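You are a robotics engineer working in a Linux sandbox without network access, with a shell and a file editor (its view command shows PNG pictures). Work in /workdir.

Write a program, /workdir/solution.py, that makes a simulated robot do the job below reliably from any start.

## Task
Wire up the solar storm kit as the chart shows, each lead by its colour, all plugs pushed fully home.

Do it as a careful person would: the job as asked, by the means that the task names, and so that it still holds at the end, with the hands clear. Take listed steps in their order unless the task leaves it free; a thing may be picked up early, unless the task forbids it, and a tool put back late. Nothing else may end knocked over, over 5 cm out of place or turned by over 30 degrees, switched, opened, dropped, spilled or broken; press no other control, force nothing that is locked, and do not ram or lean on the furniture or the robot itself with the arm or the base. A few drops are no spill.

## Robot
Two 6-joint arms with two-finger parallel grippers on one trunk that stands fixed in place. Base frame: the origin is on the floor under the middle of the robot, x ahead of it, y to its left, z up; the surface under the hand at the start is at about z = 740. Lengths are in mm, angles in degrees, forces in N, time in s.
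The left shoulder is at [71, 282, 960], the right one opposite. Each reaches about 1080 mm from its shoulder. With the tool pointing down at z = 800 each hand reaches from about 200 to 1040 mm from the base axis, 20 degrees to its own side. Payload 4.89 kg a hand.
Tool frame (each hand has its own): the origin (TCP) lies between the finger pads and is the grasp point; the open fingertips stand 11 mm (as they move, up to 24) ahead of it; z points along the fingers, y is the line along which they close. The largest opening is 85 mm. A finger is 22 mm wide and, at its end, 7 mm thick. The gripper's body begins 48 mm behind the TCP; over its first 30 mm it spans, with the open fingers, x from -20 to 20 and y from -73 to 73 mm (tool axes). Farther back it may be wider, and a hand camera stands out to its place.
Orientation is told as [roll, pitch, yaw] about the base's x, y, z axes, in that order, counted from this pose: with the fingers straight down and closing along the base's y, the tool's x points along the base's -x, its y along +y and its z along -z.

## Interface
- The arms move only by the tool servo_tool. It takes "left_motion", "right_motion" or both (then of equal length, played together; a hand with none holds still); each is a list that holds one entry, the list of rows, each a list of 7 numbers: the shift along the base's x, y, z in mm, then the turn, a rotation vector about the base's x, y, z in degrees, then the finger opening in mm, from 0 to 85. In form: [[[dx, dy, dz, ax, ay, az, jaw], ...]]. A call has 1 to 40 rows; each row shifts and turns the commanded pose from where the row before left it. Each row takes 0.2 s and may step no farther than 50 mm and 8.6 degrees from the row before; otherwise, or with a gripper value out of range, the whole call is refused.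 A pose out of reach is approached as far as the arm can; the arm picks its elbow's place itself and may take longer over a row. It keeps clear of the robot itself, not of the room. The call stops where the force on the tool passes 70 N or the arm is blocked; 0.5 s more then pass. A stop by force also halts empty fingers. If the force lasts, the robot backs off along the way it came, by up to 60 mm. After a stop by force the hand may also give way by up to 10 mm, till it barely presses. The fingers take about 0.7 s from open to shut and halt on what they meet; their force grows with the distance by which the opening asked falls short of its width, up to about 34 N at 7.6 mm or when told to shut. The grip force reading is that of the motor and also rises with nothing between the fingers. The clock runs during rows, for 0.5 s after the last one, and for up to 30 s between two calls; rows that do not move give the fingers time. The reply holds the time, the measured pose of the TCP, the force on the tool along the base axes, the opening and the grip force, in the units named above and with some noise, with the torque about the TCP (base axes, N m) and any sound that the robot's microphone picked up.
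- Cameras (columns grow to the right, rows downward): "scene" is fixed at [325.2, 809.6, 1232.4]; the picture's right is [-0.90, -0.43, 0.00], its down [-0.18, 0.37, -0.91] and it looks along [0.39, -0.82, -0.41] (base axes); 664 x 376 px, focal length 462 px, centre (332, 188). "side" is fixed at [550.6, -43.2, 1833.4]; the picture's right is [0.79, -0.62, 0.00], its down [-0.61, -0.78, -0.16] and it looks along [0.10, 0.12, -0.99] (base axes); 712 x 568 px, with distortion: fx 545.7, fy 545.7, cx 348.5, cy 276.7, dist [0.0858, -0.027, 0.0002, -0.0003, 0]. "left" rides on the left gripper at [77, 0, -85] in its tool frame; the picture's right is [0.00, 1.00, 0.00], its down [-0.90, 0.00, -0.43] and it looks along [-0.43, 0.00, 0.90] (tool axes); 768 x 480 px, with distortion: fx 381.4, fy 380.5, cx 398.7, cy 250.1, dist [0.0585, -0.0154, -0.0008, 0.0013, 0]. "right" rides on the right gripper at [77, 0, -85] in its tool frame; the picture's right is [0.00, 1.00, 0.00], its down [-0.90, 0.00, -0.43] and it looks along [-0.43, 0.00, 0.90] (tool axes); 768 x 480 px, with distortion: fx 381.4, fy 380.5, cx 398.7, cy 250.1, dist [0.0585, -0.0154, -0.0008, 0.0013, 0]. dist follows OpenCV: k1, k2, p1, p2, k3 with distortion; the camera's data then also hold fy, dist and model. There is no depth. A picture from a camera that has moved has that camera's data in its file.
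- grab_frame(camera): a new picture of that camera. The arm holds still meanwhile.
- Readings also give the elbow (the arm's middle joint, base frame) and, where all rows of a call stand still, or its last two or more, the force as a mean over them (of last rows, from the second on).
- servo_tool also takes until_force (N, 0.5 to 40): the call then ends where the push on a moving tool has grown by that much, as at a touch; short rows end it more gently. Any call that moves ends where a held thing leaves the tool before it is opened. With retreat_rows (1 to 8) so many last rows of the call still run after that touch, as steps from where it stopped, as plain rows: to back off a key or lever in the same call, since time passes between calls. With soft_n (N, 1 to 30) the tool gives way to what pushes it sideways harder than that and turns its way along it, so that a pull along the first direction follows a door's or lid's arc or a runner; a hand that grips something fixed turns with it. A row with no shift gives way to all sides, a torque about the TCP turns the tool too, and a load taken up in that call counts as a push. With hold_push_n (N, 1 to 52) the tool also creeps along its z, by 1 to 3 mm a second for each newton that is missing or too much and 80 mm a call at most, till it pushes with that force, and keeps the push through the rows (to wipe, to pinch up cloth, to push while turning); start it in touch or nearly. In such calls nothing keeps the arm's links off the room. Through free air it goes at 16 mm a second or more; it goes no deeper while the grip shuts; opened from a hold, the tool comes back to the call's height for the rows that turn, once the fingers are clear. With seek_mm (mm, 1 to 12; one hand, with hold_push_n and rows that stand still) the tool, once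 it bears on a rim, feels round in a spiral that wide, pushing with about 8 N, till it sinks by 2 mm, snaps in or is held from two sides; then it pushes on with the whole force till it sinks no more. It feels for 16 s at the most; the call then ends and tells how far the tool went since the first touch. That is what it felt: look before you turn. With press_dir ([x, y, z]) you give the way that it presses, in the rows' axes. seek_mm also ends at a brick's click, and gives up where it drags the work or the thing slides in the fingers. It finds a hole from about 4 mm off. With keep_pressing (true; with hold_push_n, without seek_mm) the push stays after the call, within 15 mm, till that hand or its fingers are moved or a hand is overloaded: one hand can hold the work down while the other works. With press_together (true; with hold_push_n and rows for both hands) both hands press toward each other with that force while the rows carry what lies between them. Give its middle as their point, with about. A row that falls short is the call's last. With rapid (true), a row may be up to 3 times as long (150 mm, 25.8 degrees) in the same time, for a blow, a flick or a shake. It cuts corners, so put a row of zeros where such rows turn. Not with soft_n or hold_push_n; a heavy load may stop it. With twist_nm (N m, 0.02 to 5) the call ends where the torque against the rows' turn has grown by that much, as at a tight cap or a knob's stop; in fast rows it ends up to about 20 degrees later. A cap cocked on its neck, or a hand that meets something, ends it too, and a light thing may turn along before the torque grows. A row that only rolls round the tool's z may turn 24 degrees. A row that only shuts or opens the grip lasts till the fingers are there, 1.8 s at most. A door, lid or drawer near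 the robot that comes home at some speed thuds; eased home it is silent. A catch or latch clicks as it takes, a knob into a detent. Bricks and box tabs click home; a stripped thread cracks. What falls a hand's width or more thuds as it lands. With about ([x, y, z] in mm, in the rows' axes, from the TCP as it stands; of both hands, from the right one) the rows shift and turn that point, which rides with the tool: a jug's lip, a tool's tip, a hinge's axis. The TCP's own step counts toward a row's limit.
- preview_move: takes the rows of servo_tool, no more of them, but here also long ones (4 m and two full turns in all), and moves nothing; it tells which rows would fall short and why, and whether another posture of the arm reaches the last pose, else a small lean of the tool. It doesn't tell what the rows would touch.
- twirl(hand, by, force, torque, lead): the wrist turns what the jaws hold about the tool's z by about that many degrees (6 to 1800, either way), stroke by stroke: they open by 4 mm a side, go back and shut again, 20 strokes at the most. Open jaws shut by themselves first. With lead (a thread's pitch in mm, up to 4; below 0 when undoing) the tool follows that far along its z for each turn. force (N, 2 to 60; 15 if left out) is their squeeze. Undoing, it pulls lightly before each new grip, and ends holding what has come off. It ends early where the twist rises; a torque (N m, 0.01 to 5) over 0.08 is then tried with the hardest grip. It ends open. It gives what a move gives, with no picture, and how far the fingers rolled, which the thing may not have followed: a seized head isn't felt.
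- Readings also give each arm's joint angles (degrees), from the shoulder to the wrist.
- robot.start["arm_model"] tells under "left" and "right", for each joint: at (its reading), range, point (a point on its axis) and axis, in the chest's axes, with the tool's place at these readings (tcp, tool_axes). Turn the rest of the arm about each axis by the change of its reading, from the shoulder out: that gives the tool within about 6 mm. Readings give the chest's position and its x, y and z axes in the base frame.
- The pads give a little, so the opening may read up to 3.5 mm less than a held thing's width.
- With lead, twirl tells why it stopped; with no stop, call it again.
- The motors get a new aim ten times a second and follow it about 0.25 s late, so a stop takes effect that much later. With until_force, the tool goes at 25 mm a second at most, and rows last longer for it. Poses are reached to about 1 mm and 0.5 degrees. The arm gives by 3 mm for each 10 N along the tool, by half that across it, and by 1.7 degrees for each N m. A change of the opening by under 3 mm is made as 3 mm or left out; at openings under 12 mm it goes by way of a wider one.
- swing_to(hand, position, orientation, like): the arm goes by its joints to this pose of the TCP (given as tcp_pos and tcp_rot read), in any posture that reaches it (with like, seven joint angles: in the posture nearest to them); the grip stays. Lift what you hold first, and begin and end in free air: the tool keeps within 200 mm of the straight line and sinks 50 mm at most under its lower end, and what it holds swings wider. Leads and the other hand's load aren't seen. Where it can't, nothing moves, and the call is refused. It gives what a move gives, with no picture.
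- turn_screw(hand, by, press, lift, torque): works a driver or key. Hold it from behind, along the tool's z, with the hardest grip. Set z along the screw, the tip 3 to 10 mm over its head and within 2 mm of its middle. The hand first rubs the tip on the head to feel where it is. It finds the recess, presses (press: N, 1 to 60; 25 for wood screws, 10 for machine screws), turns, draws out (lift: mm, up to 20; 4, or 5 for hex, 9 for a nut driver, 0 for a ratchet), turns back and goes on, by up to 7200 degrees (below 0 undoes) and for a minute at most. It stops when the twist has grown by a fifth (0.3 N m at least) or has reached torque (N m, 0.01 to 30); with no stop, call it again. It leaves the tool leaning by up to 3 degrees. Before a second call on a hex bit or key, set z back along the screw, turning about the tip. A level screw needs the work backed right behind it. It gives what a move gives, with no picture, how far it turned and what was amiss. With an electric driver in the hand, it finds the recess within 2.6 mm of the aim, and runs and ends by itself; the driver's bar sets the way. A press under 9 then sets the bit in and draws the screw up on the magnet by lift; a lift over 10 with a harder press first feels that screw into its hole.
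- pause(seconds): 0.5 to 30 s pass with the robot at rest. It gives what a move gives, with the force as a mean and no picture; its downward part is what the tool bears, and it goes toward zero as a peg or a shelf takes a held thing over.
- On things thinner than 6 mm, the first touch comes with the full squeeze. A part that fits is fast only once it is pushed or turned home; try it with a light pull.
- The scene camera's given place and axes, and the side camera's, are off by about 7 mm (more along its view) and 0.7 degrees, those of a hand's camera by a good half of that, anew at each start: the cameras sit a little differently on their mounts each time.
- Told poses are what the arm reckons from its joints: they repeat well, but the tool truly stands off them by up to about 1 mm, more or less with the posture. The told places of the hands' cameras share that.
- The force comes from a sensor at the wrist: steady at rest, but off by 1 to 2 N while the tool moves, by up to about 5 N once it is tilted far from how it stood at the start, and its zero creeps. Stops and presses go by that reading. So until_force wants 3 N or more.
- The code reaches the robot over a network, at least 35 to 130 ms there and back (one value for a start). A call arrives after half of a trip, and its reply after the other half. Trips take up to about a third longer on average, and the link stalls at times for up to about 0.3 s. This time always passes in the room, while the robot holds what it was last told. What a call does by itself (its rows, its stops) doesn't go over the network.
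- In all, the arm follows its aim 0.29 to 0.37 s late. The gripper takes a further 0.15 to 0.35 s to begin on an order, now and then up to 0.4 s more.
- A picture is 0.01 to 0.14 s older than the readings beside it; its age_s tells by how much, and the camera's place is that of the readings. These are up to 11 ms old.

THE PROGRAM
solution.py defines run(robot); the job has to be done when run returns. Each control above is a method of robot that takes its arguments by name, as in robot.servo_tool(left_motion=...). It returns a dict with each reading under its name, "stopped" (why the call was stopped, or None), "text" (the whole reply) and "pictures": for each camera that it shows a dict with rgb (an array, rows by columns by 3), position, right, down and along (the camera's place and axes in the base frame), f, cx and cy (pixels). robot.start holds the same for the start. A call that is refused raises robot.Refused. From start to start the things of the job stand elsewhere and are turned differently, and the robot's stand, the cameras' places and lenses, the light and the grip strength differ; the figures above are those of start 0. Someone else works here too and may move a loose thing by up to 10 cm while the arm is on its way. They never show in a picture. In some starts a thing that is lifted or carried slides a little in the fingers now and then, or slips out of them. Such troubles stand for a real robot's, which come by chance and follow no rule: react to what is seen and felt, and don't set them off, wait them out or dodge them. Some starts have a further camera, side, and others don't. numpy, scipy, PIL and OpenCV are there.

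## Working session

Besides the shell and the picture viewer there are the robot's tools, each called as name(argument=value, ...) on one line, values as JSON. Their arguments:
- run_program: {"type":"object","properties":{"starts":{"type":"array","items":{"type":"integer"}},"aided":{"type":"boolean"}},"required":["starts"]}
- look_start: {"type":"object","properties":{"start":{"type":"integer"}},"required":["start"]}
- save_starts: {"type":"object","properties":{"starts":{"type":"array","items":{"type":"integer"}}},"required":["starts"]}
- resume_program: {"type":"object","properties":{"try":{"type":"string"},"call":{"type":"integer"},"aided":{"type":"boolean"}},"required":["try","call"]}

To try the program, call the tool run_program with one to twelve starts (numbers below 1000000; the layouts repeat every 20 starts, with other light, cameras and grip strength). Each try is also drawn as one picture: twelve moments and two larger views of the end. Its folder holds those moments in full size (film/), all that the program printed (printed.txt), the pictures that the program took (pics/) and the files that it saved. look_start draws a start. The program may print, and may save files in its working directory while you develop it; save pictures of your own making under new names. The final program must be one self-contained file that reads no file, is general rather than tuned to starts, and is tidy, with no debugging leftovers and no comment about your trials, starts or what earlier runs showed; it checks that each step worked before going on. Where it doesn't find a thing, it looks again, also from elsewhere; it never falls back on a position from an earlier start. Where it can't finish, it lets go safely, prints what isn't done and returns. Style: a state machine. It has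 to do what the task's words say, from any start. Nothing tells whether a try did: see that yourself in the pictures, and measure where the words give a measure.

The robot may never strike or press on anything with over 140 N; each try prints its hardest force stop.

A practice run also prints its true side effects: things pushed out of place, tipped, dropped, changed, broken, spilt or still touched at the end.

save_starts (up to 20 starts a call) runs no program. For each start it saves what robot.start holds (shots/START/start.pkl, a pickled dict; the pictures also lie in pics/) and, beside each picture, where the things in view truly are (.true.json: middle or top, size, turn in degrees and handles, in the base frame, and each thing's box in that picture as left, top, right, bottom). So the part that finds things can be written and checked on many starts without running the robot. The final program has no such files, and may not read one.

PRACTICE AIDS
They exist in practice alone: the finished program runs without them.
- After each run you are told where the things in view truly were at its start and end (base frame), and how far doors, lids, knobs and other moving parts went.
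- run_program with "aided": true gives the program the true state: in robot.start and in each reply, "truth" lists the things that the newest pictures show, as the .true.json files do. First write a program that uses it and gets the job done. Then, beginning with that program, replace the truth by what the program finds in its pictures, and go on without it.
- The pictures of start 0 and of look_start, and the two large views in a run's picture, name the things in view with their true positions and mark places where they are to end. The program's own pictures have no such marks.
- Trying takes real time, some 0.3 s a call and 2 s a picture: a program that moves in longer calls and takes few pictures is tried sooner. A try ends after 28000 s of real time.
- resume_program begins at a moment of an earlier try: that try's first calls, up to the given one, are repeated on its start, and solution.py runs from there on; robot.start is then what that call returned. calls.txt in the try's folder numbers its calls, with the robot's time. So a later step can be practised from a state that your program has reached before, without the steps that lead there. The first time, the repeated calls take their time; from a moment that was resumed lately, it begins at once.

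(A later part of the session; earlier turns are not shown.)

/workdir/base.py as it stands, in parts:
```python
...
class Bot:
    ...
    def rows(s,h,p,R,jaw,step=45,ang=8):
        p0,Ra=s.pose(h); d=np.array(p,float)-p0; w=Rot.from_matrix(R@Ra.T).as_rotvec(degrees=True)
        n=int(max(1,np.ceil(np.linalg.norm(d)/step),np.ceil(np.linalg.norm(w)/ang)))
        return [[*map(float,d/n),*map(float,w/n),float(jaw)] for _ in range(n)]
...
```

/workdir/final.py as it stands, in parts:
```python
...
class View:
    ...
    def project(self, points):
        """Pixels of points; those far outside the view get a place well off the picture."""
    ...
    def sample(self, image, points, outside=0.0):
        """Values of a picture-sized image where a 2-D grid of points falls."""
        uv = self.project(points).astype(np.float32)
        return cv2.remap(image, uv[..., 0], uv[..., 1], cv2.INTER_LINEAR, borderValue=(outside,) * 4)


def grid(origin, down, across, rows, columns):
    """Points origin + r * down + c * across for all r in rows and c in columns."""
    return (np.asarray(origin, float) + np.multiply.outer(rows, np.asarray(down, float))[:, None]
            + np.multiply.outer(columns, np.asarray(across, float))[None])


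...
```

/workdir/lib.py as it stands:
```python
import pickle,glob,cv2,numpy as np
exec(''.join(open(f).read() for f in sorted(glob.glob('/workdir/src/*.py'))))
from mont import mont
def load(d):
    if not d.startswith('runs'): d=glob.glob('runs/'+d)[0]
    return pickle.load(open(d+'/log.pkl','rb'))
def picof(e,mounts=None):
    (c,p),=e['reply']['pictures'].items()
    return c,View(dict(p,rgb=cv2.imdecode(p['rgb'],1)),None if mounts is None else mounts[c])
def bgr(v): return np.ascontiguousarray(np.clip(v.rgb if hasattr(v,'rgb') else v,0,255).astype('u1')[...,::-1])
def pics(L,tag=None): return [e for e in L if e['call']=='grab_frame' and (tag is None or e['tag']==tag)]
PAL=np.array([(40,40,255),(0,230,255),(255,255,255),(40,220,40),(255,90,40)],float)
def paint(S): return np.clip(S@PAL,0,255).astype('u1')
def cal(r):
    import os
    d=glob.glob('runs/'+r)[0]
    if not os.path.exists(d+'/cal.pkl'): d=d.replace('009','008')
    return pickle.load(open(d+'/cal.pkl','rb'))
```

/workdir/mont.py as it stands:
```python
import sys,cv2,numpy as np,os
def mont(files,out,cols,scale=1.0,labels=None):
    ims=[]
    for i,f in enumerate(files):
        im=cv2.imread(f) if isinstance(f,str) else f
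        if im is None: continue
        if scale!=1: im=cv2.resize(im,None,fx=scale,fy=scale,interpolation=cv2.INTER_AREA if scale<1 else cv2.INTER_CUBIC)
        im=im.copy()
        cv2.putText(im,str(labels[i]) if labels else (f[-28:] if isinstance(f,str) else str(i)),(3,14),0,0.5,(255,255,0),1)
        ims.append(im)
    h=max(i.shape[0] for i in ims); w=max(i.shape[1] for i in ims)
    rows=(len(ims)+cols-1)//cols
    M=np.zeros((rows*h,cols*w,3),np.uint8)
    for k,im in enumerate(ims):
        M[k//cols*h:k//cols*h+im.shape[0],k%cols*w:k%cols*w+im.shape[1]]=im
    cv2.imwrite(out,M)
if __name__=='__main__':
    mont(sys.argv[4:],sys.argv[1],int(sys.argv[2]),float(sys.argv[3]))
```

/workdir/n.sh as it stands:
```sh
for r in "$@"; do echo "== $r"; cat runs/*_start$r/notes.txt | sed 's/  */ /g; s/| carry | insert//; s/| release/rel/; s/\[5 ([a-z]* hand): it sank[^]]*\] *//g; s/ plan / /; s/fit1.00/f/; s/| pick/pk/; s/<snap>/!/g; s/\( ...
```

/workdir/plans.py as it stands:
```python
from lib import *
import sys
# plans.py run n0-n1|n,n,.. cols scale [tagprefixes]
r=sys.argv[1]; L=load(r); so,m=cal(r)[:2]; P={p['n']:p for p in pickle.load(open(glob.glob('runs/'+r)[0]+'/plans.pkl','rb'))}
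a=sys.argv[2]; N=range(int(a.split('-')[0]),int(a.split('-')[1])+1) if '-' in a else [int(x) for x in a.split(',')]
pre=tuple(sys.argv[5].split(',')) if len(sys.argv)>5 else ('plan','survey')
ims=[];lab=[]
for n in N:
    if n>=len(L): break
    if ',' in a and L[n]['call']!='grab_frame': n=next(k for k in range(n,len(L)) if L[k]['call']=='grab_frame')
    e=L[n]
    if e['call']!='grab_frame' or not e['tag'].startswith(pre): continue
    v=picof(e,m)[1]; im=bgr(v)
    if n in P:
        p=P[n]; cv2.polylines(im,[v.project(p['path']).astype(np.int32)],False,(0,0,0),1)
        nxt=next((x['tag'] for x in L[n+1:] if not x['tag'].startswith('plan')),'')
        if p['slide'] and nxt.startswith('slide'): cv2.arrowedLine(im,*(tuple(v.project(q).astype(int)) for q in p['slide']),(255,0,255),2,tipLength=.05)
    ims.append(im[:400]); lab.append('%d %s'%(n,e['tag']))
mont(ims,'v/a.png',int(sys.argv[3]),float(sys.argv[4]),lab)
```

View /workdir/v/a.png

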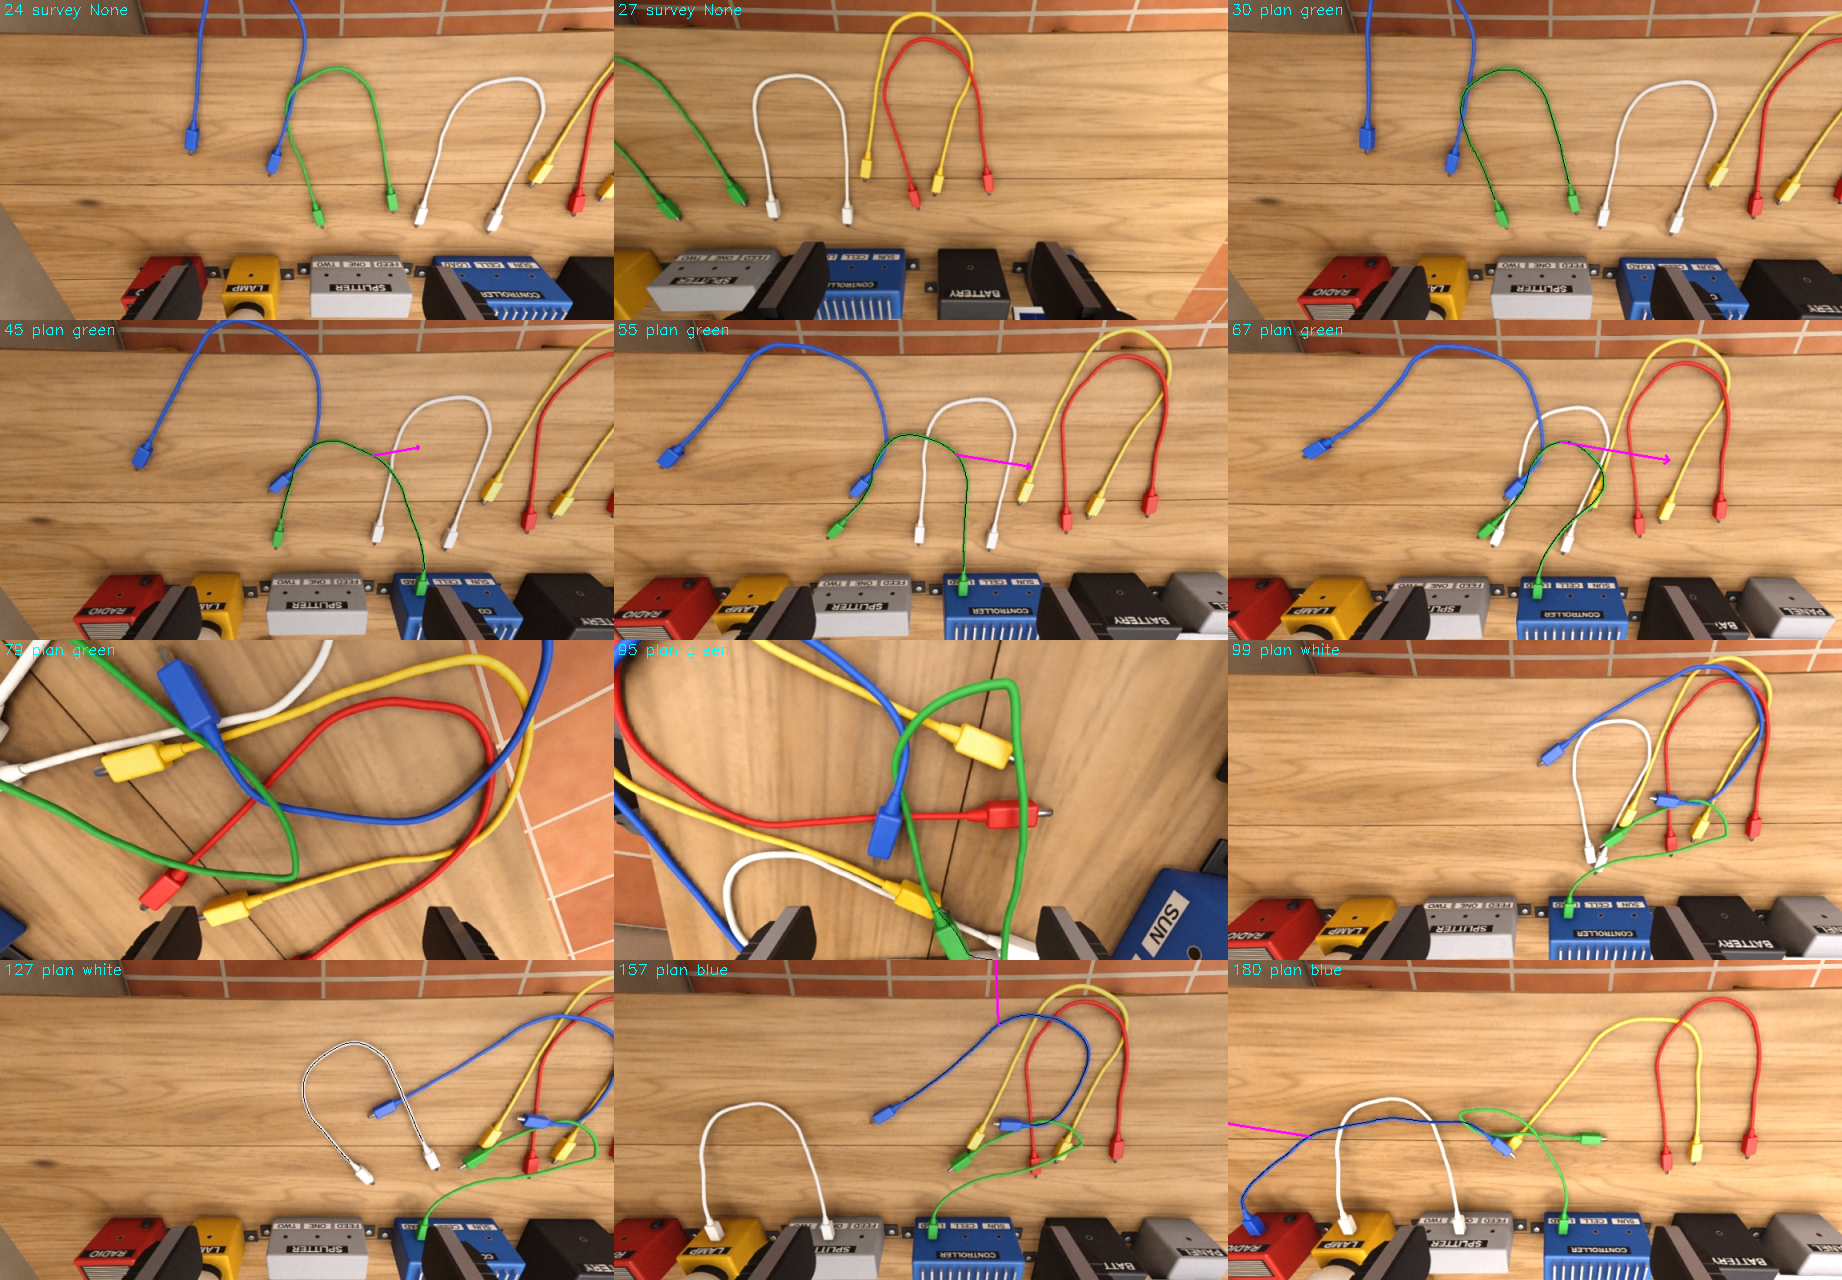

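```bash
cd /workdir && cat > lg.py <<'EOF'
from lib import *
import sys
L=load(sys.argv[1]); a,b=map(int,sys.argv[2].split('-'))
for n in range(a,b+1):
    e=L[n]; r=e['reply']; k=e['args']
    if e['call']!='servo_tool': print(n,e['tag'],e['call']); continue
    s='left' if 'left_motion' in k else 'right'; rows=np.array(k[s+'_motion'][0])
    print(n,e['tag'],s[0],len(rows),rows[:,:6].sum(0).round().astype(int),rows[-1,6],'->',np.round(r[s+'_tcp_pos']).astype(int),np.round(r[s+'_tcp_rot']).astype(int),'F',np.round(r[s+'_contact_force']).astype(int),'o',r[s+'_opening'],(r['stopped'] or '')[:110],*([l for l in r['text'].splitlines() if 'short' in l or 'reach' in l or 'near' in l][:1] if not r['stopped'] else []))
EOF
python lg.py 011_start121 74-82 | cut -c1-330; python lg.py 011_start121 326-329 | cut -c1-330;  python lg.py 011_start122 214-219 | cut -c1-330; sh n.sh 128 132 | cut -c1-170 | awk 'NR<60'
```

```text
74 slide green r 3 [  0   0 -13   0   0   0] 0.0 -> [670 276 766] [ 0  0 62] F [ 2 -3  0] o 2.4 
75 slide green r 1 [0 0 0 0 0 0] 26.0 -> [670 276 767] [ 0  0 62] F [0 0 0] o 26.4 
76 plan green r 12 [ 17  -4 283  -3   4 -62] 85.0 -> [667 276 813] [ 0 -1 62] F [0 0 0] o 85.2  right hand out of reach, approached as far as the arm can: row 2 (row 2: joint 3 at its end (1 is at the shoulder); short by 29.0 mm and 0.0 degrees)
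77 plan green r 2 [0 0 0 0 0 0] 85.0 -> [667 276 813] [ 0 -1 62] F [0 0 0] o 85.2 
78 plan green r 9 [ 20  -3 236  -3   5 -62] 85.0 -> [667 274 823] [ 0 -1 60] F [0 0 0] o 85.2  right hand out of reach, approached as far as the arm can: row 1 (row 1: joint 3 at its end (1 is at the shoulder); short by 20.0 mm and 5.0 degrees)
79 plan green grab_frame
80 plan green r 8 [ -94 -281  -32    0  -19    0] 85.0 -> [573  -6 791] [-16 -10  61] F [0 0 1] o 85.2 
81 plan green r 2 [0 0 0 0 0 0] 85.0 -> [573  -6 791] [-16 -10  61] F [0 0 1] o 85.2 
82 plan green r 9 [ 20  -1 225  16   5 -57] 85.0 -> [ 594   -8 1016] [  0 -14   0] F [0 0 0] o 85.2 
326 plan yellow l 11 [   3 -143  250   -6  -13   49] 85.0 -> [ 593  347 1017] [  0 -14   0] F [1 1 0] o 84.8 
327 plan yellow grab_frame
328 plan yellow l 6 [ 27 209  44   0  10   0] 85.0 -> [ 620  556 1061] [ 0 -4  0] F [0 0 1] o 84.8 
329 plan yellow grab_frame
214 plan white r 4 [54 86 22 -1 12  0] 85.0 -> [ 556  269 1016] [  0 -14   0] F [ 1 -1  0] o 85.1 
215 plan white grab_frame
216 slide white r 13 [  94  245 -206   -9   12   73] 26.0 -> [583 339 976] [ -2 -10  22] F [ 0 -1  1] o 25.8  right hand out of reach, approached as far as the arm can: row 3 (row 3: joint 3 at its end (1 is at the shoulder); short by 4.0 mm and 1.0 degrees)
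217 slide white r 2 [0 0 0 0 0 0] 26.0 -> [583 339 976] [ -2 -10  22] F [ 0 -1  1] o 25.8 
218 slide white r 8 [  66  174 -166   -7    9   52] 26.0 -> [582 340 974] [ -2 -10  22] F [ 0 -1  0] o 25.8  right hand out of reach, approached as far as the arm can: row 1 (row 1: joint 3 at its end (1 is at the shoulder); short by 33.0 mm and 7.0 degrees)
219 plan white r 13 [ -64 -197  224    4   -5  -73] 85.0 -> [582 339 985] [ -2 -11  22] F [ 0 -1  0] o 84.7  right hand out of reach, approached as far as the arm can: row 1 (row 1: joint 3 at its end (1 is at the shoulder); short by 24.0 mm and 0.0 degrees)
== 128
28 51s B {149,-329@-31 202,-418@-30 u:} P0.07/11 S0.17(266,-256>278,-223) pk f/1 g12.9  ! push9.1 rel 9:-1.3 
42 74s B {137,-330@39 in u:} P0.00/00 S0.03(172,-361>205,-373) pk f/2 g12.9  ! push7.8 rel 7:-0.4 
55 96s W {62,41@7 48,-61@7 u:g} P2.28/10 S0.88(221,12>355,125) | slide g3.1 
65 113s W {194,92@-18 209,-23@-27 u:g} Pinf/00 S1.84(254,113>180,201) | slide g3.5 low2.1 
75 129s W {134,160@-34 216,-24@-61 u:g} P3.20/10 S3.51(282,79>324,115) pk fit0.92/1 g12.9  ! push9.9 rel 6:-1.0 
88 154s W {in 134,116@67 u:g} P4.20/11 S2.11(164,35>192,-12) | slide g3.1 
98 170s W {in 155,67@66 u:g} P2.06/11 S2.06(174,22>222,-4) pk fit0.99/1 g12.9  ! push8.9 rel 8:-0.6 
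111 198s R {130,326@25 82,238@25 u:} P0.15/11 S0.23(272,251>294,224) pk f/1 g13.3  ! push7.5 rel 3:-0.6 
125 222s R {128,289@69 in u:} P0.07/00 S0.07(144,245>174,228) pk fit0.99/0 g12.9  ! push7.1 rel 1:-0.6 
138 245s Y {53,182@-19 88,82@-13 u:r} P2.35/11 S0.21(226,211>294,328) | slide g2.4 low1.2 
148 261s Y {139,242@-39 158,153@-37 u:} P1.07/00 S0.17(270,327>276,362) | slide g2.4 
158 275s Y {150,268@-40 181,196@-29 u:} P0.07/00 S0.13(276,359>282,394) pk f/1 g12.9  ! push12.3 rel 0:-0.2 
171 298s Y {in 173,186@-58 u:} P0.03/11 S0.04(197,227>230,239) pk f/0 g12.9  ! push11.3 rel 2:-0.4 
184 328s G {149,-149@98 128,-166@45 u:} P3.24/00 Sinf pk fit0.88/2 low10.8 
194 340s G {149,-149@98 128,-166@43 u:} P4.24/00 Sinf pk fit0.88/2 low10.8 
201 353s G {149,-150@98 127,-166@44 u:} P4.45/11 Sinf pk fit0.90/2 low8.5 
208 363s G {148,-148@95 125,-165@45 u:} P5.23/00 Sinf pk fit0.98/4 low10.7 
215 375s G {148,-148@97 126,-165@45 u:} P5.44/11 Sinf pk fit0.89/1 low9.8 
222 386s G {148,-147@96 125,-165@44 u:} P6.23/00 Sinf pk f/3 low10.9 
229 405s G {148,-151@97 125,-168@44 u:} P6.44/11 Sinf pk fit0.90/2 low9.5 
240 415s G {149,-149@99 126,-165@43 u:} P7.24/00 Sinf pk fit0.99/1 low10.9 
247 435s G {148,-151@97 125,-167@44 u:} P7.44/11 Sinf pk fit0.90/2 low9.1 
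258 445s G {148,-148@98 125,-165@43 u:} P8.24/00 Sinf pk f/2 low10.8 
265 457s G {148,-148@98 125,-165@43 u:} P8.44/11 Sinf pk fit0.90/0 low8.9 
272 467s G {148,-147@98 124,-165@43 u:} P9.23/00 Sinf pk f/3 low10.5 
279 480s G {148,-147@95 124,-164@43 u:} P9.42/11 Sinf pk fit0.90/2 low8.7 
286 490s G {148,-146@96 124,-164@42 u:} P10.23/00 Sinf pk f/3 low10.8 
293 515s G inspect 9:-1.5 8:-0.6 7:0.5 6:-1.4 3:-1.2 2:-1.1 1:-0.4 0:0.1 
302 518s G finish 
== 132
28 50s G {153,-162@-12 176,-263@-13 u:} P0.09/00 S0.22(273,-135>296,-108) pk f/1 g12.7  ! push8.6 rel 4:-0.2 
42 71s G {in 167,-258@-61 u:} P0.04/11 S0.05(189,-216>219,-199) pk f/1 g12.7  ! push8.0 rel 5:-0.1 
55 95s B {101,-329@-3 106,-431@-2 u:} P0.06/11 S0.09(282,-400>312,-382) pk f/1 g12.7  push-1.2 feel7.2(-0.5,3.9) ! push9.4 rel 9:-2.9 
71 126s B {97,-330@21 in u:} P0.00/00 S0.03(139,-348>172,-360) pk f/1 g13.1  ! push8.0 rel 7:-0.9 
84 147s W {124,83@8 109,-19@7 u:} P2.50/00 S0.45(283,52>348,90) | slide g3.2 
94 162s W {190,102@-5 162,1@-7 u:} P0.34/10 S0.53(267,8>292,-61) pk f/1 g12.7  ! push10.2 rel 6:-2.4 
107 184s W {in 188,94@75 u:y} P2.09/11 S2.10(199,49>226,27) pk fit0.97/2 g13.1  push3.9 push8.1 push8.9 push17.1 [4 (right hand): the force on the tool passed its limit ]
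128 225s W {in 36,-313@-35 u:} Pinf/00 Sinf 
130 230s R {76,356@22 34,261@23 u:} P1.35/10 S0.17(205,216>223,165) | slide g3.2 
141 244s R {109,325@34 66,239@35 u:} P0.12/11 S0.14(224,166>236,133) pk f/1 g12.7  ! push9.5 rel 3:-0.9 
154 266s R {117,284@68 in u:} P0.07/00 S0.06(135,241>183,213) pk f/2 g12.7  ! push11.6 rel 1:-0.5 
167 293s W {in 36,-313@-28 u:} Pinf/00 Sinf 
170 300s Y {154,-37@97 121,-86@36 u:} Pinf/00 Sinf 
173 306s W {in 34,-312@-41 u:} Pinf/00 Sinf 
176 311s Y {154,-37@97 121,-85@38 u:} Pinf/00 Sinf 
179 317s W {in 35,-312@-41 u:} Pinf/00 Sinf 
182 322s Y {153,-37@94 122,-85@41 u:} Pinf/00 Sinf 
185 327s W {in 36,-312@-37 u:} Pinf/00 Sinf 
188 334s Y {153,-37@97 123,-85@41 u:} Pinf/00 Sinf 
191 341s W {in 37,-313@-29 u:} Pinf/00 Sinf 
194 348s Y {153,-37@97 122,-85@42 u:} P8.30/11 Sinf pk fit0.95/1 g12.7  push5.6 push6.1 push7.4 push12.6 push17.3 rel 2:none 
216 387s Y {82,75@97 69,35@33 u:} P5.32/11 Sinf pk fit0.90/0 g13.1  ! push11.2 rel 2:-0.6 
229 409s Y {149,48@142 in u:} Pinf/00 Sinf 
231 411s Y {149,48@143 in u:} Pinf/00 Sinf 
233 413s Y {148,48@139 in u:} Pinf/00 Sinf 
235 428s Y inspect 1:-0.8 2:0.1 3:-0.5 4:-0.1 5:-0.6 6:-2.7 7:-0.2 9:-2.8 
244 430s Y finish 
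```

```bash
cd /workdir && python plans.py 011_start128 24,55,65,75,88,98,184 3 0.8; cp v/a.png v/b.png; python plans.py 011_start132 26,84,94,107,128,170,216,229 3 0.8; cat runs/011_start132/notes.txt | grep '^107' | cut -c100-500; python lg.py 011_start132 113-127 | cut -c1-230
```

```text
insert push3.9 push8.1 push8.9 push17.1 [4 (right hand): the force on the tool passed its limit ] push19.3 | release 8:none 
113 pick white r 1 [0 0 0 0 0 0] 0.0 -> [568 194 768] [  0 -19  76] F [-1  0  1] o 13.1 
114 pick white r 2 [ 0  0 -5  0  0  0] 0.0 -> [569 194 768] [  0 -19  76] F [-3 -2 11] o 13.1 
115 carry white r 21 [ 148 -431   44    0    0  -76] 0.0 -> [ 716 -237  807] [  0 -19   0] F [1 0 0] o 13.1 
116 insert white r 26 [32  0  0  0  0  0] 0.0 -> [ 727 -237  808] [  0 -18   0] F [-1  1  0] o 12.7 stopped in row 18 (right hand): the force on the tool changed by as much as was asked; the commanded pose now 
117 insert white r 2 [0 0 0 0 0 0] 0.0 -> [ 727 -236  808] [  0 -18   0] F [-2  0  1] o 12.7 
118 insert white r 20 [24  0  0  0  0  0] 0.0 -> [ 732 -236  806] [  0 -17   0] F [1 0 0] o 12.7 stopped in row 14 (right hand): the force on the tool changed by as much as was asked; the commanded pose now 
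119 insert white r 2 [-2  0 -4  0 -7  0] 0.0 -> [ 729 -236  802] [  0 -24   0] F [2 1 1] o 12.7 
120 insert white r 16 [20  0  0  0  0  0] 0.0 -> [ 730 -236  802] [  0 -23   0] F [-1  1  1] o 12.7 stopped in row 11 (right hand): the force on the tool changed by as much as was asked; the commanded pose now 
121 insert white r 2 [-2  0 -4  0 -7  0] 0.0 -> [ 728 -236  798] [  0 -31   0] F [-1  1  0] o 12.7 
122 insert white r 15 [18  0  0  0  0  0] 0.0 -> [ 736 -236  794] [  0 -29   0] F [-29   1  -5] o 12.7 
123 insert white r 4 [ 5  0  4  0 17  0] 0.0 -> [ 742 -236  798] [  0 -18   0] F [1 0 2] o 12.7 stopped in row 4 (right hand): the force on the tool passed its limit at 70 N (the readings are from after the
124 insert white r 7 [8 0 0 0 0 0] 0.0 -> [ 742 -236  798] [  0 -18   0] F [-7  2  5] o 12.7 stopped in row 7 (right hand): the force on the tool changed by as much as was asked; the commanded pose now l
125 release white r 1 [0 0 0 0 0 0] 26.0 -> [ 742 -236  798] [  0 -18   0] F [-4  2  2] o 25.6 
126 release white r 3 [-16   0  50   0   0   0] 26.0 -> [ 727 -236  846] [  0 -18   0] F [1 1 0] o 26.0 
127 release white grab_frame
```

View /workdir/v/b.png

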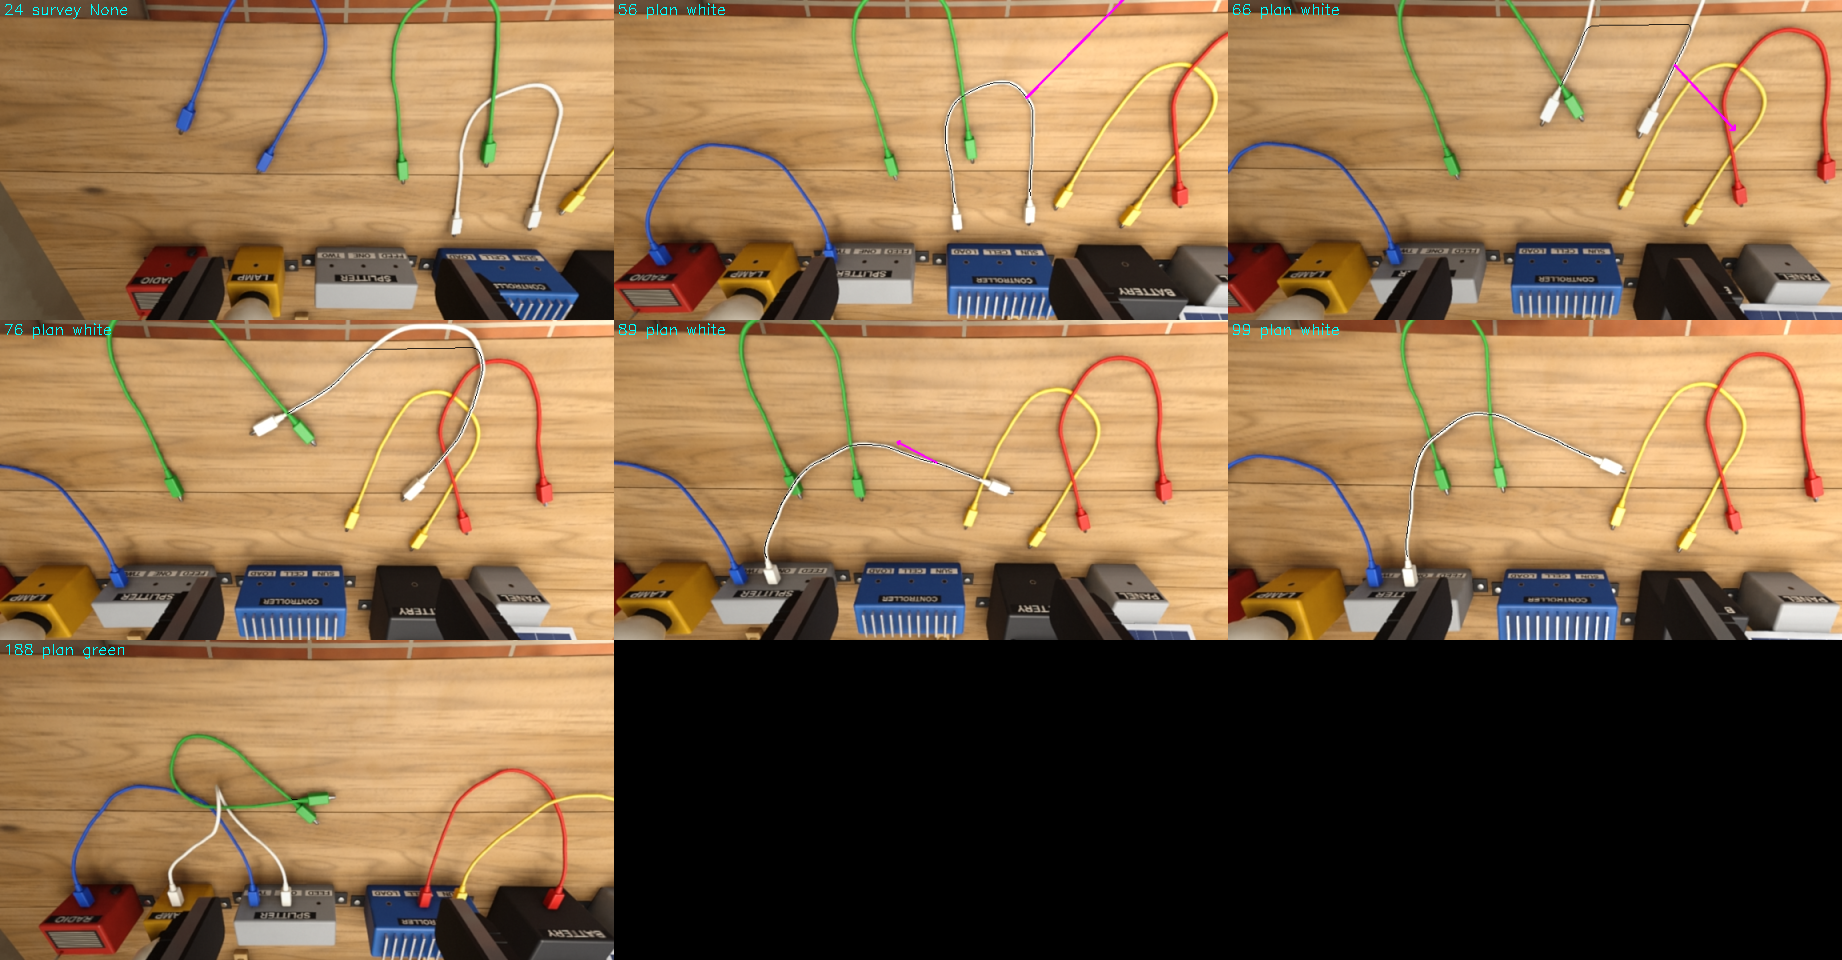

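View /workdir/v/a.png

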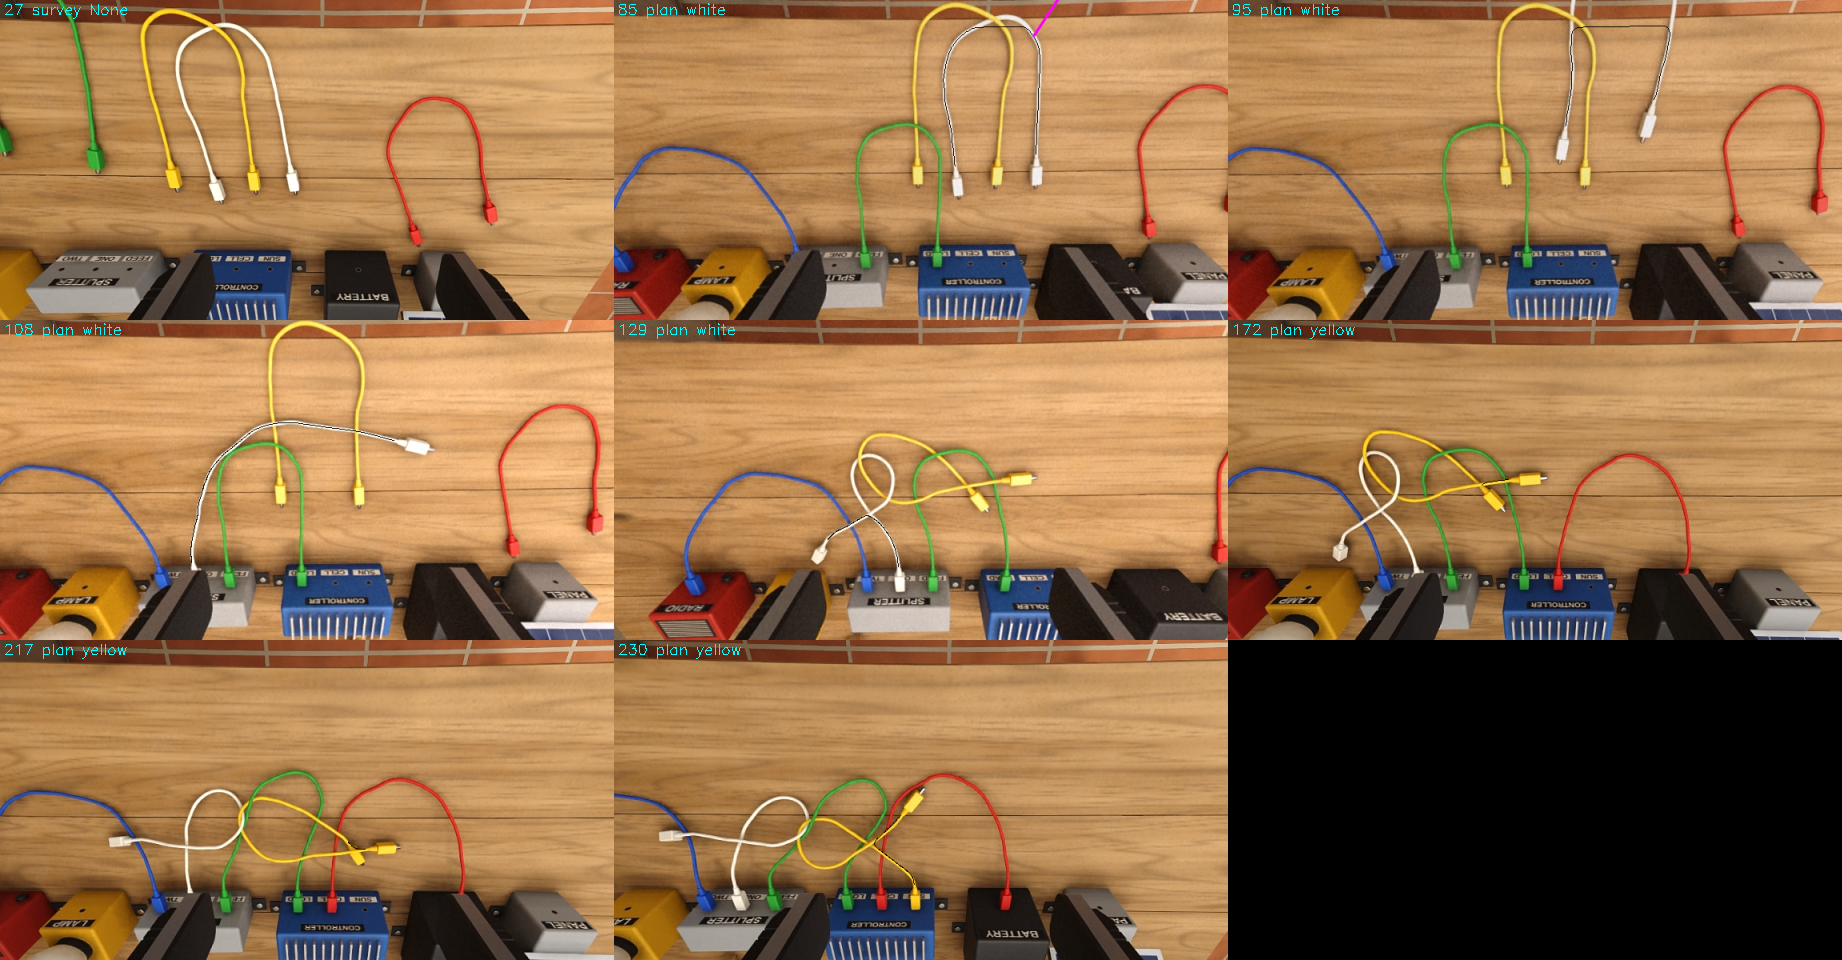

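```bash
cd /workdir && cat > z.py <<'EOF'
from lib import *
import sys
# z.py cols  run:n:depth:y ...   rectified crops
ims=[];lab=[]
for a in sys.argv[2:]:
    r,n,d,y=a.split(':'); r='*_start'+r; L=load(r); so,m=cal(r)[:2]; n=next(k for k in range(int(n),len(L)) if L[k]['call']=='grab_frame')
    v=picof(L[n],m)[1]; u,w=v.project(np.array([so[:,0].mean()-int(d),so[3,1]+int(y),744])).astype(int)
    im=cv2.copyMakeBorder(bgr(v),60,60,60,60,0)[w:w+120,u:u+120]
    ims.append(cv2.resize(im,None,fx=3.2,fy=3.2,interpolation=cv2.INTER_CUBIC)); lab.append(a)
mont(ims,'v/a.png',int(sys.argv[1]),1,lab)
EOF
python z.py 5 121:24:205:-290 121:28:205:-290 121:44:165:-240 121:54:165:-200 132:26:280:20 132:84:280:20 132:94:270:20 122:26:240:40 137:26:240:60 137:26:260:-20;  sh n.sh 135 127 131 137 | grep -v '[RGB] {' | cut -c1-150
```

```text
== 135
28 45s Y {163,25@12 140,-75@11 u:} P6.45/11 S2.01(245,6>218,159) | slide g3.2 
38 61s Y {158,97@-50 175,-18@-45 u:} P1.74/11 S1.58(220,156>180,388) pk f/2 g13.2  ! push9.0 rel 2:-1.5 
51 83s Y {212,106@33 in u:} Pinf/00 S0.70(229,13>151,-120) | slide g3.2 
61 98s Y {159,49@67 in u:} P0.07/00 S0.59(183,-32>256,-93) pk fit0.97/1 g13.2  ! push7.6 rel 0:0.3 
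130 221s W {33,103@-6 43,0@-5 u:y} P2.79/00 S0.47(218,65>364,12) | slide g3.2 
140 240s W {192,87@3 179,0@11 u:} P0.31/10 S0.44(278,-22>301,-49) pk f/1 g13.2  ! push8.0 rel 6:-1.2 
155 263s W {in 186,72@79 u:} P0.11/11 S0.09(197,7>255,-40) pk fit0.98/1 g13.2  ! push9.9 rel 8:-1.6 
205 360s R inspect 0:-0.4 1:-0.5 2:-2.2 3:-1.9 4:-0.7 5:-0.4 6:-1.6 7:0.5 8:-1.8 9:-1.5 
214 362s R finish 
== 127
81 139s W {80,11@13 57,-88@13 u:g} P1.66/10 S0.79(231,-108>404,-138) | slide g3.2 
91 155s W {245,-40@6 228,-153@5 u:} P0.59/10 Sinf pk f/1 g13.2  ! push9.8 rel 6:0.7 
104 177s W {in 237,-28@80 u:} P0.11/11 S0.12(244,-75>266,-101) pk fit0.98/1 g12.7  ! push8.0 rel 8:-1.0 
144 247s Y {110,161@-8 124,61@-8 u:r} P2.35/11 S0.21(283,168>382,226) | slide g3.2 
154 262s Y {208,201@-17 227,118@-11 u:} P0.10/00 S0.32(250,214>241,269) pk f/2 g13.2  ! push10.0 rel 0:-0.2 
167 284s Y {in 216,115@-76 u:} P0.10/11 S0.08(227,163>269,198) pk f/2 g13.2  ! push10.0 rel 2:-1.0 
180 320s Y inspect 0:-0.8 1:-1.0 2:-0.8 3:-0.4 4:0.2 5:-0.1 6:-0.6 7:0.4 8:-1.2 9:-1.8 
189 323s Y finish 
== 131
28 51s W {81,78@20 45,-18@20 u:} P0.29/10 S0.32(229,-41>246,-71) pk f/1 g12.9  ! push9.3 rel 6:-1.1 
42 73s W {in 82,78@30 u:y} P2.00/11 S0.12(164,-108>164,-223) | slide g2.4 
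52 88s W {in 128,0@70 u:y} P2.08/11 S0.73(192,-123>270,-258) | slide g2.4 low2.0 
62 104s W {in 243,-231@119 u:} Pinf/00 S3.31(188,-366>158,-384) | slide g2.8 
72 118s W {in 239,-262@115 u:} Pinf/00 S0.32(217,-305>244,-353) | slide g2.4 low1.4 
82 133s W {in 269,-312@126 u:} P0.29/11 S1.09(209,-373>161,-455) pk fit0.97/1 g13.3  ! push11.6 rel 8:-0.3 
122 205s Y {139,116@57 223,-252@-80 u:r} P2.52/11 S0.48(218,21>307,95) | slide g3.1 
134 219s Y {186,132@19 238,-159@-64 u:} P1.67/00 S0.95(264,102>264,157) pk f/2 g13.3  ! push9.1 rel 0:-0.8 
147 240s Y {in 191,-26@-97 u:} Pinf/00 S0.24(179,133>247,250) | slide g2.8 
157 257s Y {in 194,99@-71 u:} P0.08/11 S0.07(208,144>250,179) pk f/2 g12.9  push-3.2 feel2.7(-1.6,3.8) ! push6.1 rel 2:-0.1 
226 388s B inspect 9:-0.7 8:0.1 7:0.9 6:-0.1 5:0.4 4:1.0 3:-0.1 2:0.2 1:-0.8 0:-0.6 
235 391s B finish 
== 137
83 139s W {104,98@-13 127,-3@-10 u:y} P2.30/10 S3.13(148,110>181,98) pk f/0 g12.9  ! push8.0 rel 6:-0.9 
96 161s W {in 103,79@54 u:} P0.02/11 S0.83(161,-7>278,-75) pk fit0.95/3 g12.9  ! push6.6 rel 8:-1.4 
109 187s Y {134,140@14 109,39@13 u:} P0.05/11 S0.15(268,11>302,17) pk f/0 g12.9  ! push7.2 rel 2:-1.0 
123 207s Y {131,142@22 in u:} P0.00/00 S0.03(173,124>206,112) pk f/0 g12.9  ! push7.5 rel 0:-0.6 
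174 303s R inspect 0:-0.7 1:-0.8 2:-1.6 3:-1.3 4:-0.8 5:-0.7 6:-1.0 7:0.2 8:-1.4 9:-2.2 
185 306s R finish 
```

View /workdir/v/a.png

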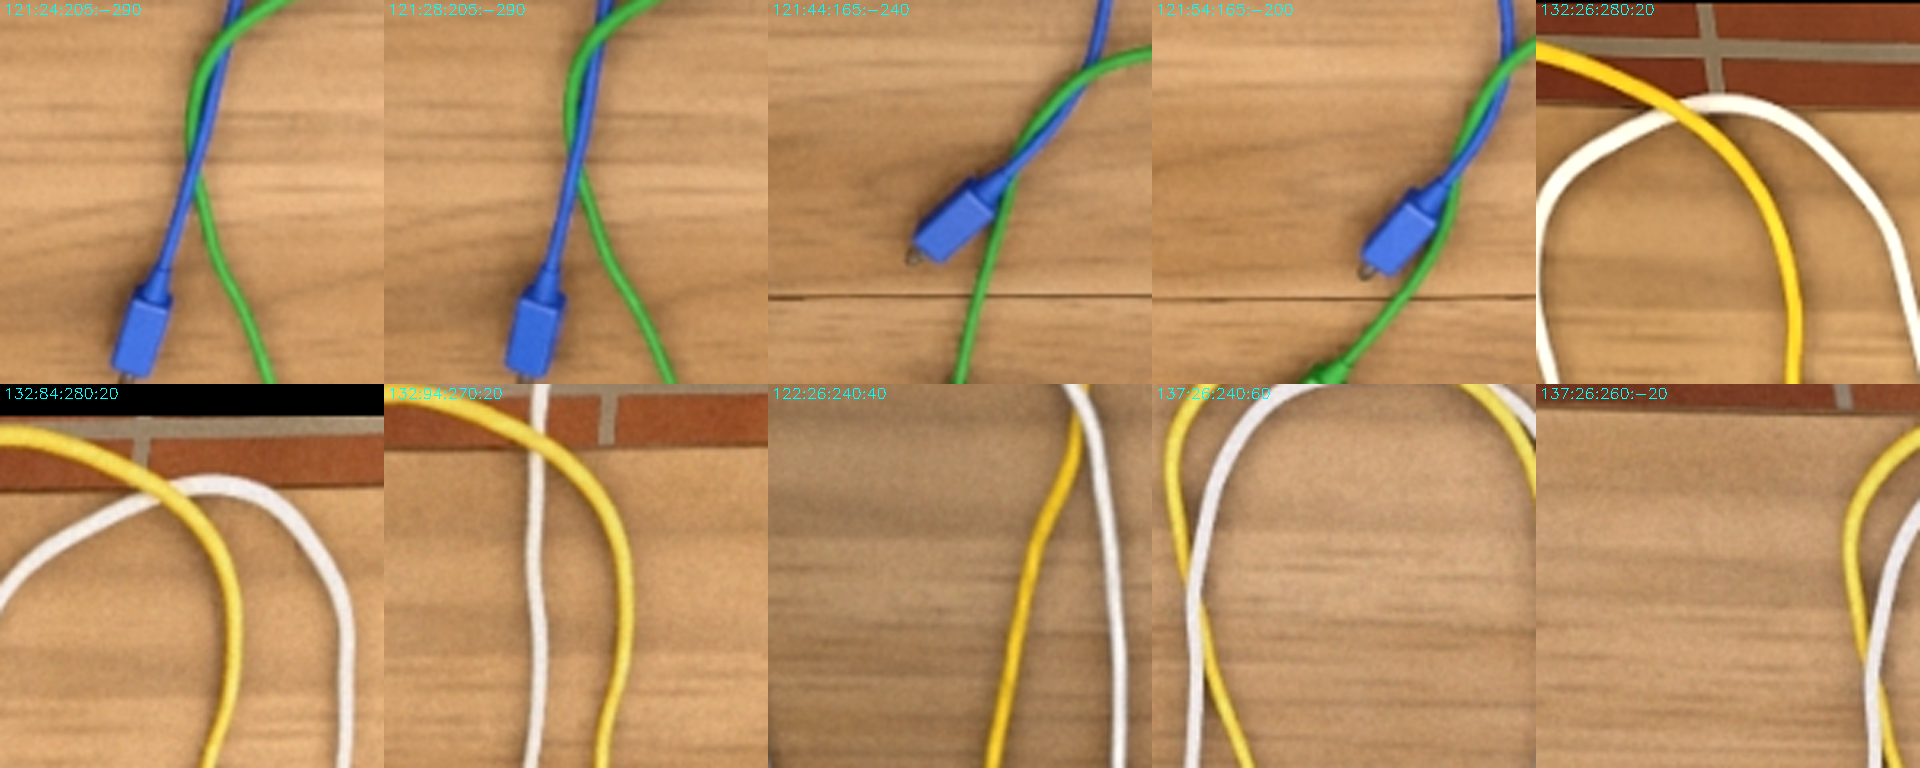

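```bash
cd /workdir && ls shots | tr '\n' ' '; cat > top.py <<'EOF'
from lib import *
import sys
# top.py cols scale y0 y1 run:n ... rectified top views (devices at top)
ims=[];lab=[]
for a in sys.argv[3:]:
    r,n,y0,y1=a.split(':'); r='*_start'+r; L=load(r); so,m=cal(r)[:2]; n=next(k for k in range(int(n),len(L)) if L[k]['call']=='grab_frame')
    v=picof(L[n],m)[1]; s=1/float(sys.argv[2])
    P=grid([so[:,0].mean(),so[3,1],744],[-1,0,0],[0,-1,0],np.arange(20,370,s),np.arange(-int(y0),-int(y1),s))
    ims.append(bgr(v.sample(v.rgb,P))); lab.append(a)
mont(ims,'v/a.png',int(sys.argv[1]),1,lab)
EOF
python top.py 4 1.5 137:26:220:-100 131:26:220:-100 122:26:260:-100 121:26:280:-40 135:26:180:-140 135:24:-120:-440 100:26:280:-40 104:24:30:-290
```

```text
0 1 10 11 12 13 14 15 16 17 18 19 2 3 4 5 6 7 8 9 
```

View /workdir/v/a.png

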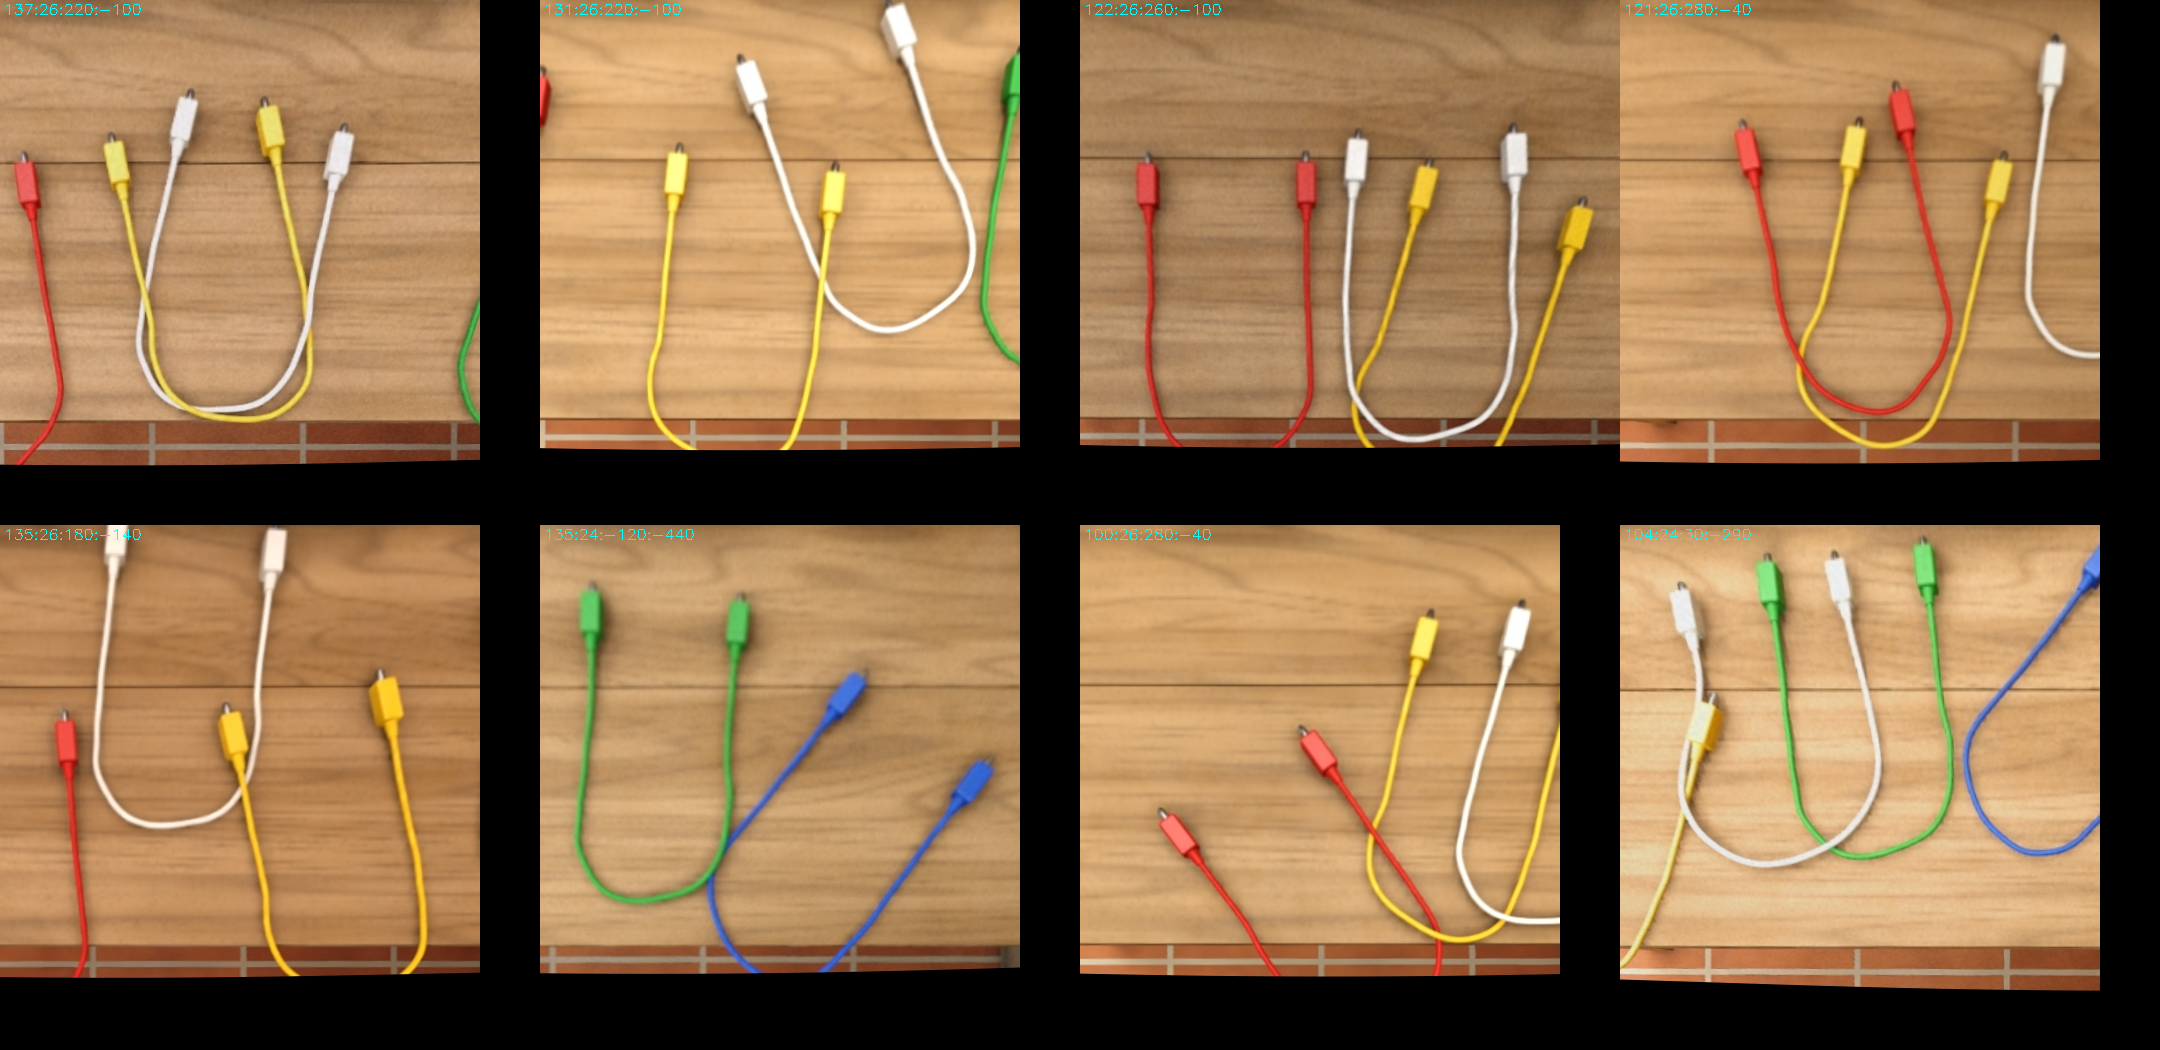

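```bash
cd /workdir && cat > ik.py <<'EOF'
from lib import *
S=pickle.load(open('shots/0/start.pkl','rb')); M=S['arm_model']
if __name__=='__main__':
    m=M['right']; print(m.keys())
    J=m['joints'] if 'joints' in m else None
    for j in J: print(j)
    print(m['tcp'],m['tool_axes'])
EOF
python ik.py | cut -c1-200
```

```text
dict_keys(['at', 'range', 'point', 'axis', 'slides', 'tcp', 'tool_axes'])Traceback (most recent call last):
  File "/workdir/ik.py", line 6, in <module>
    for j in J: print(j)
             ^
TypeError: 'NoneType' object is not iterable
```

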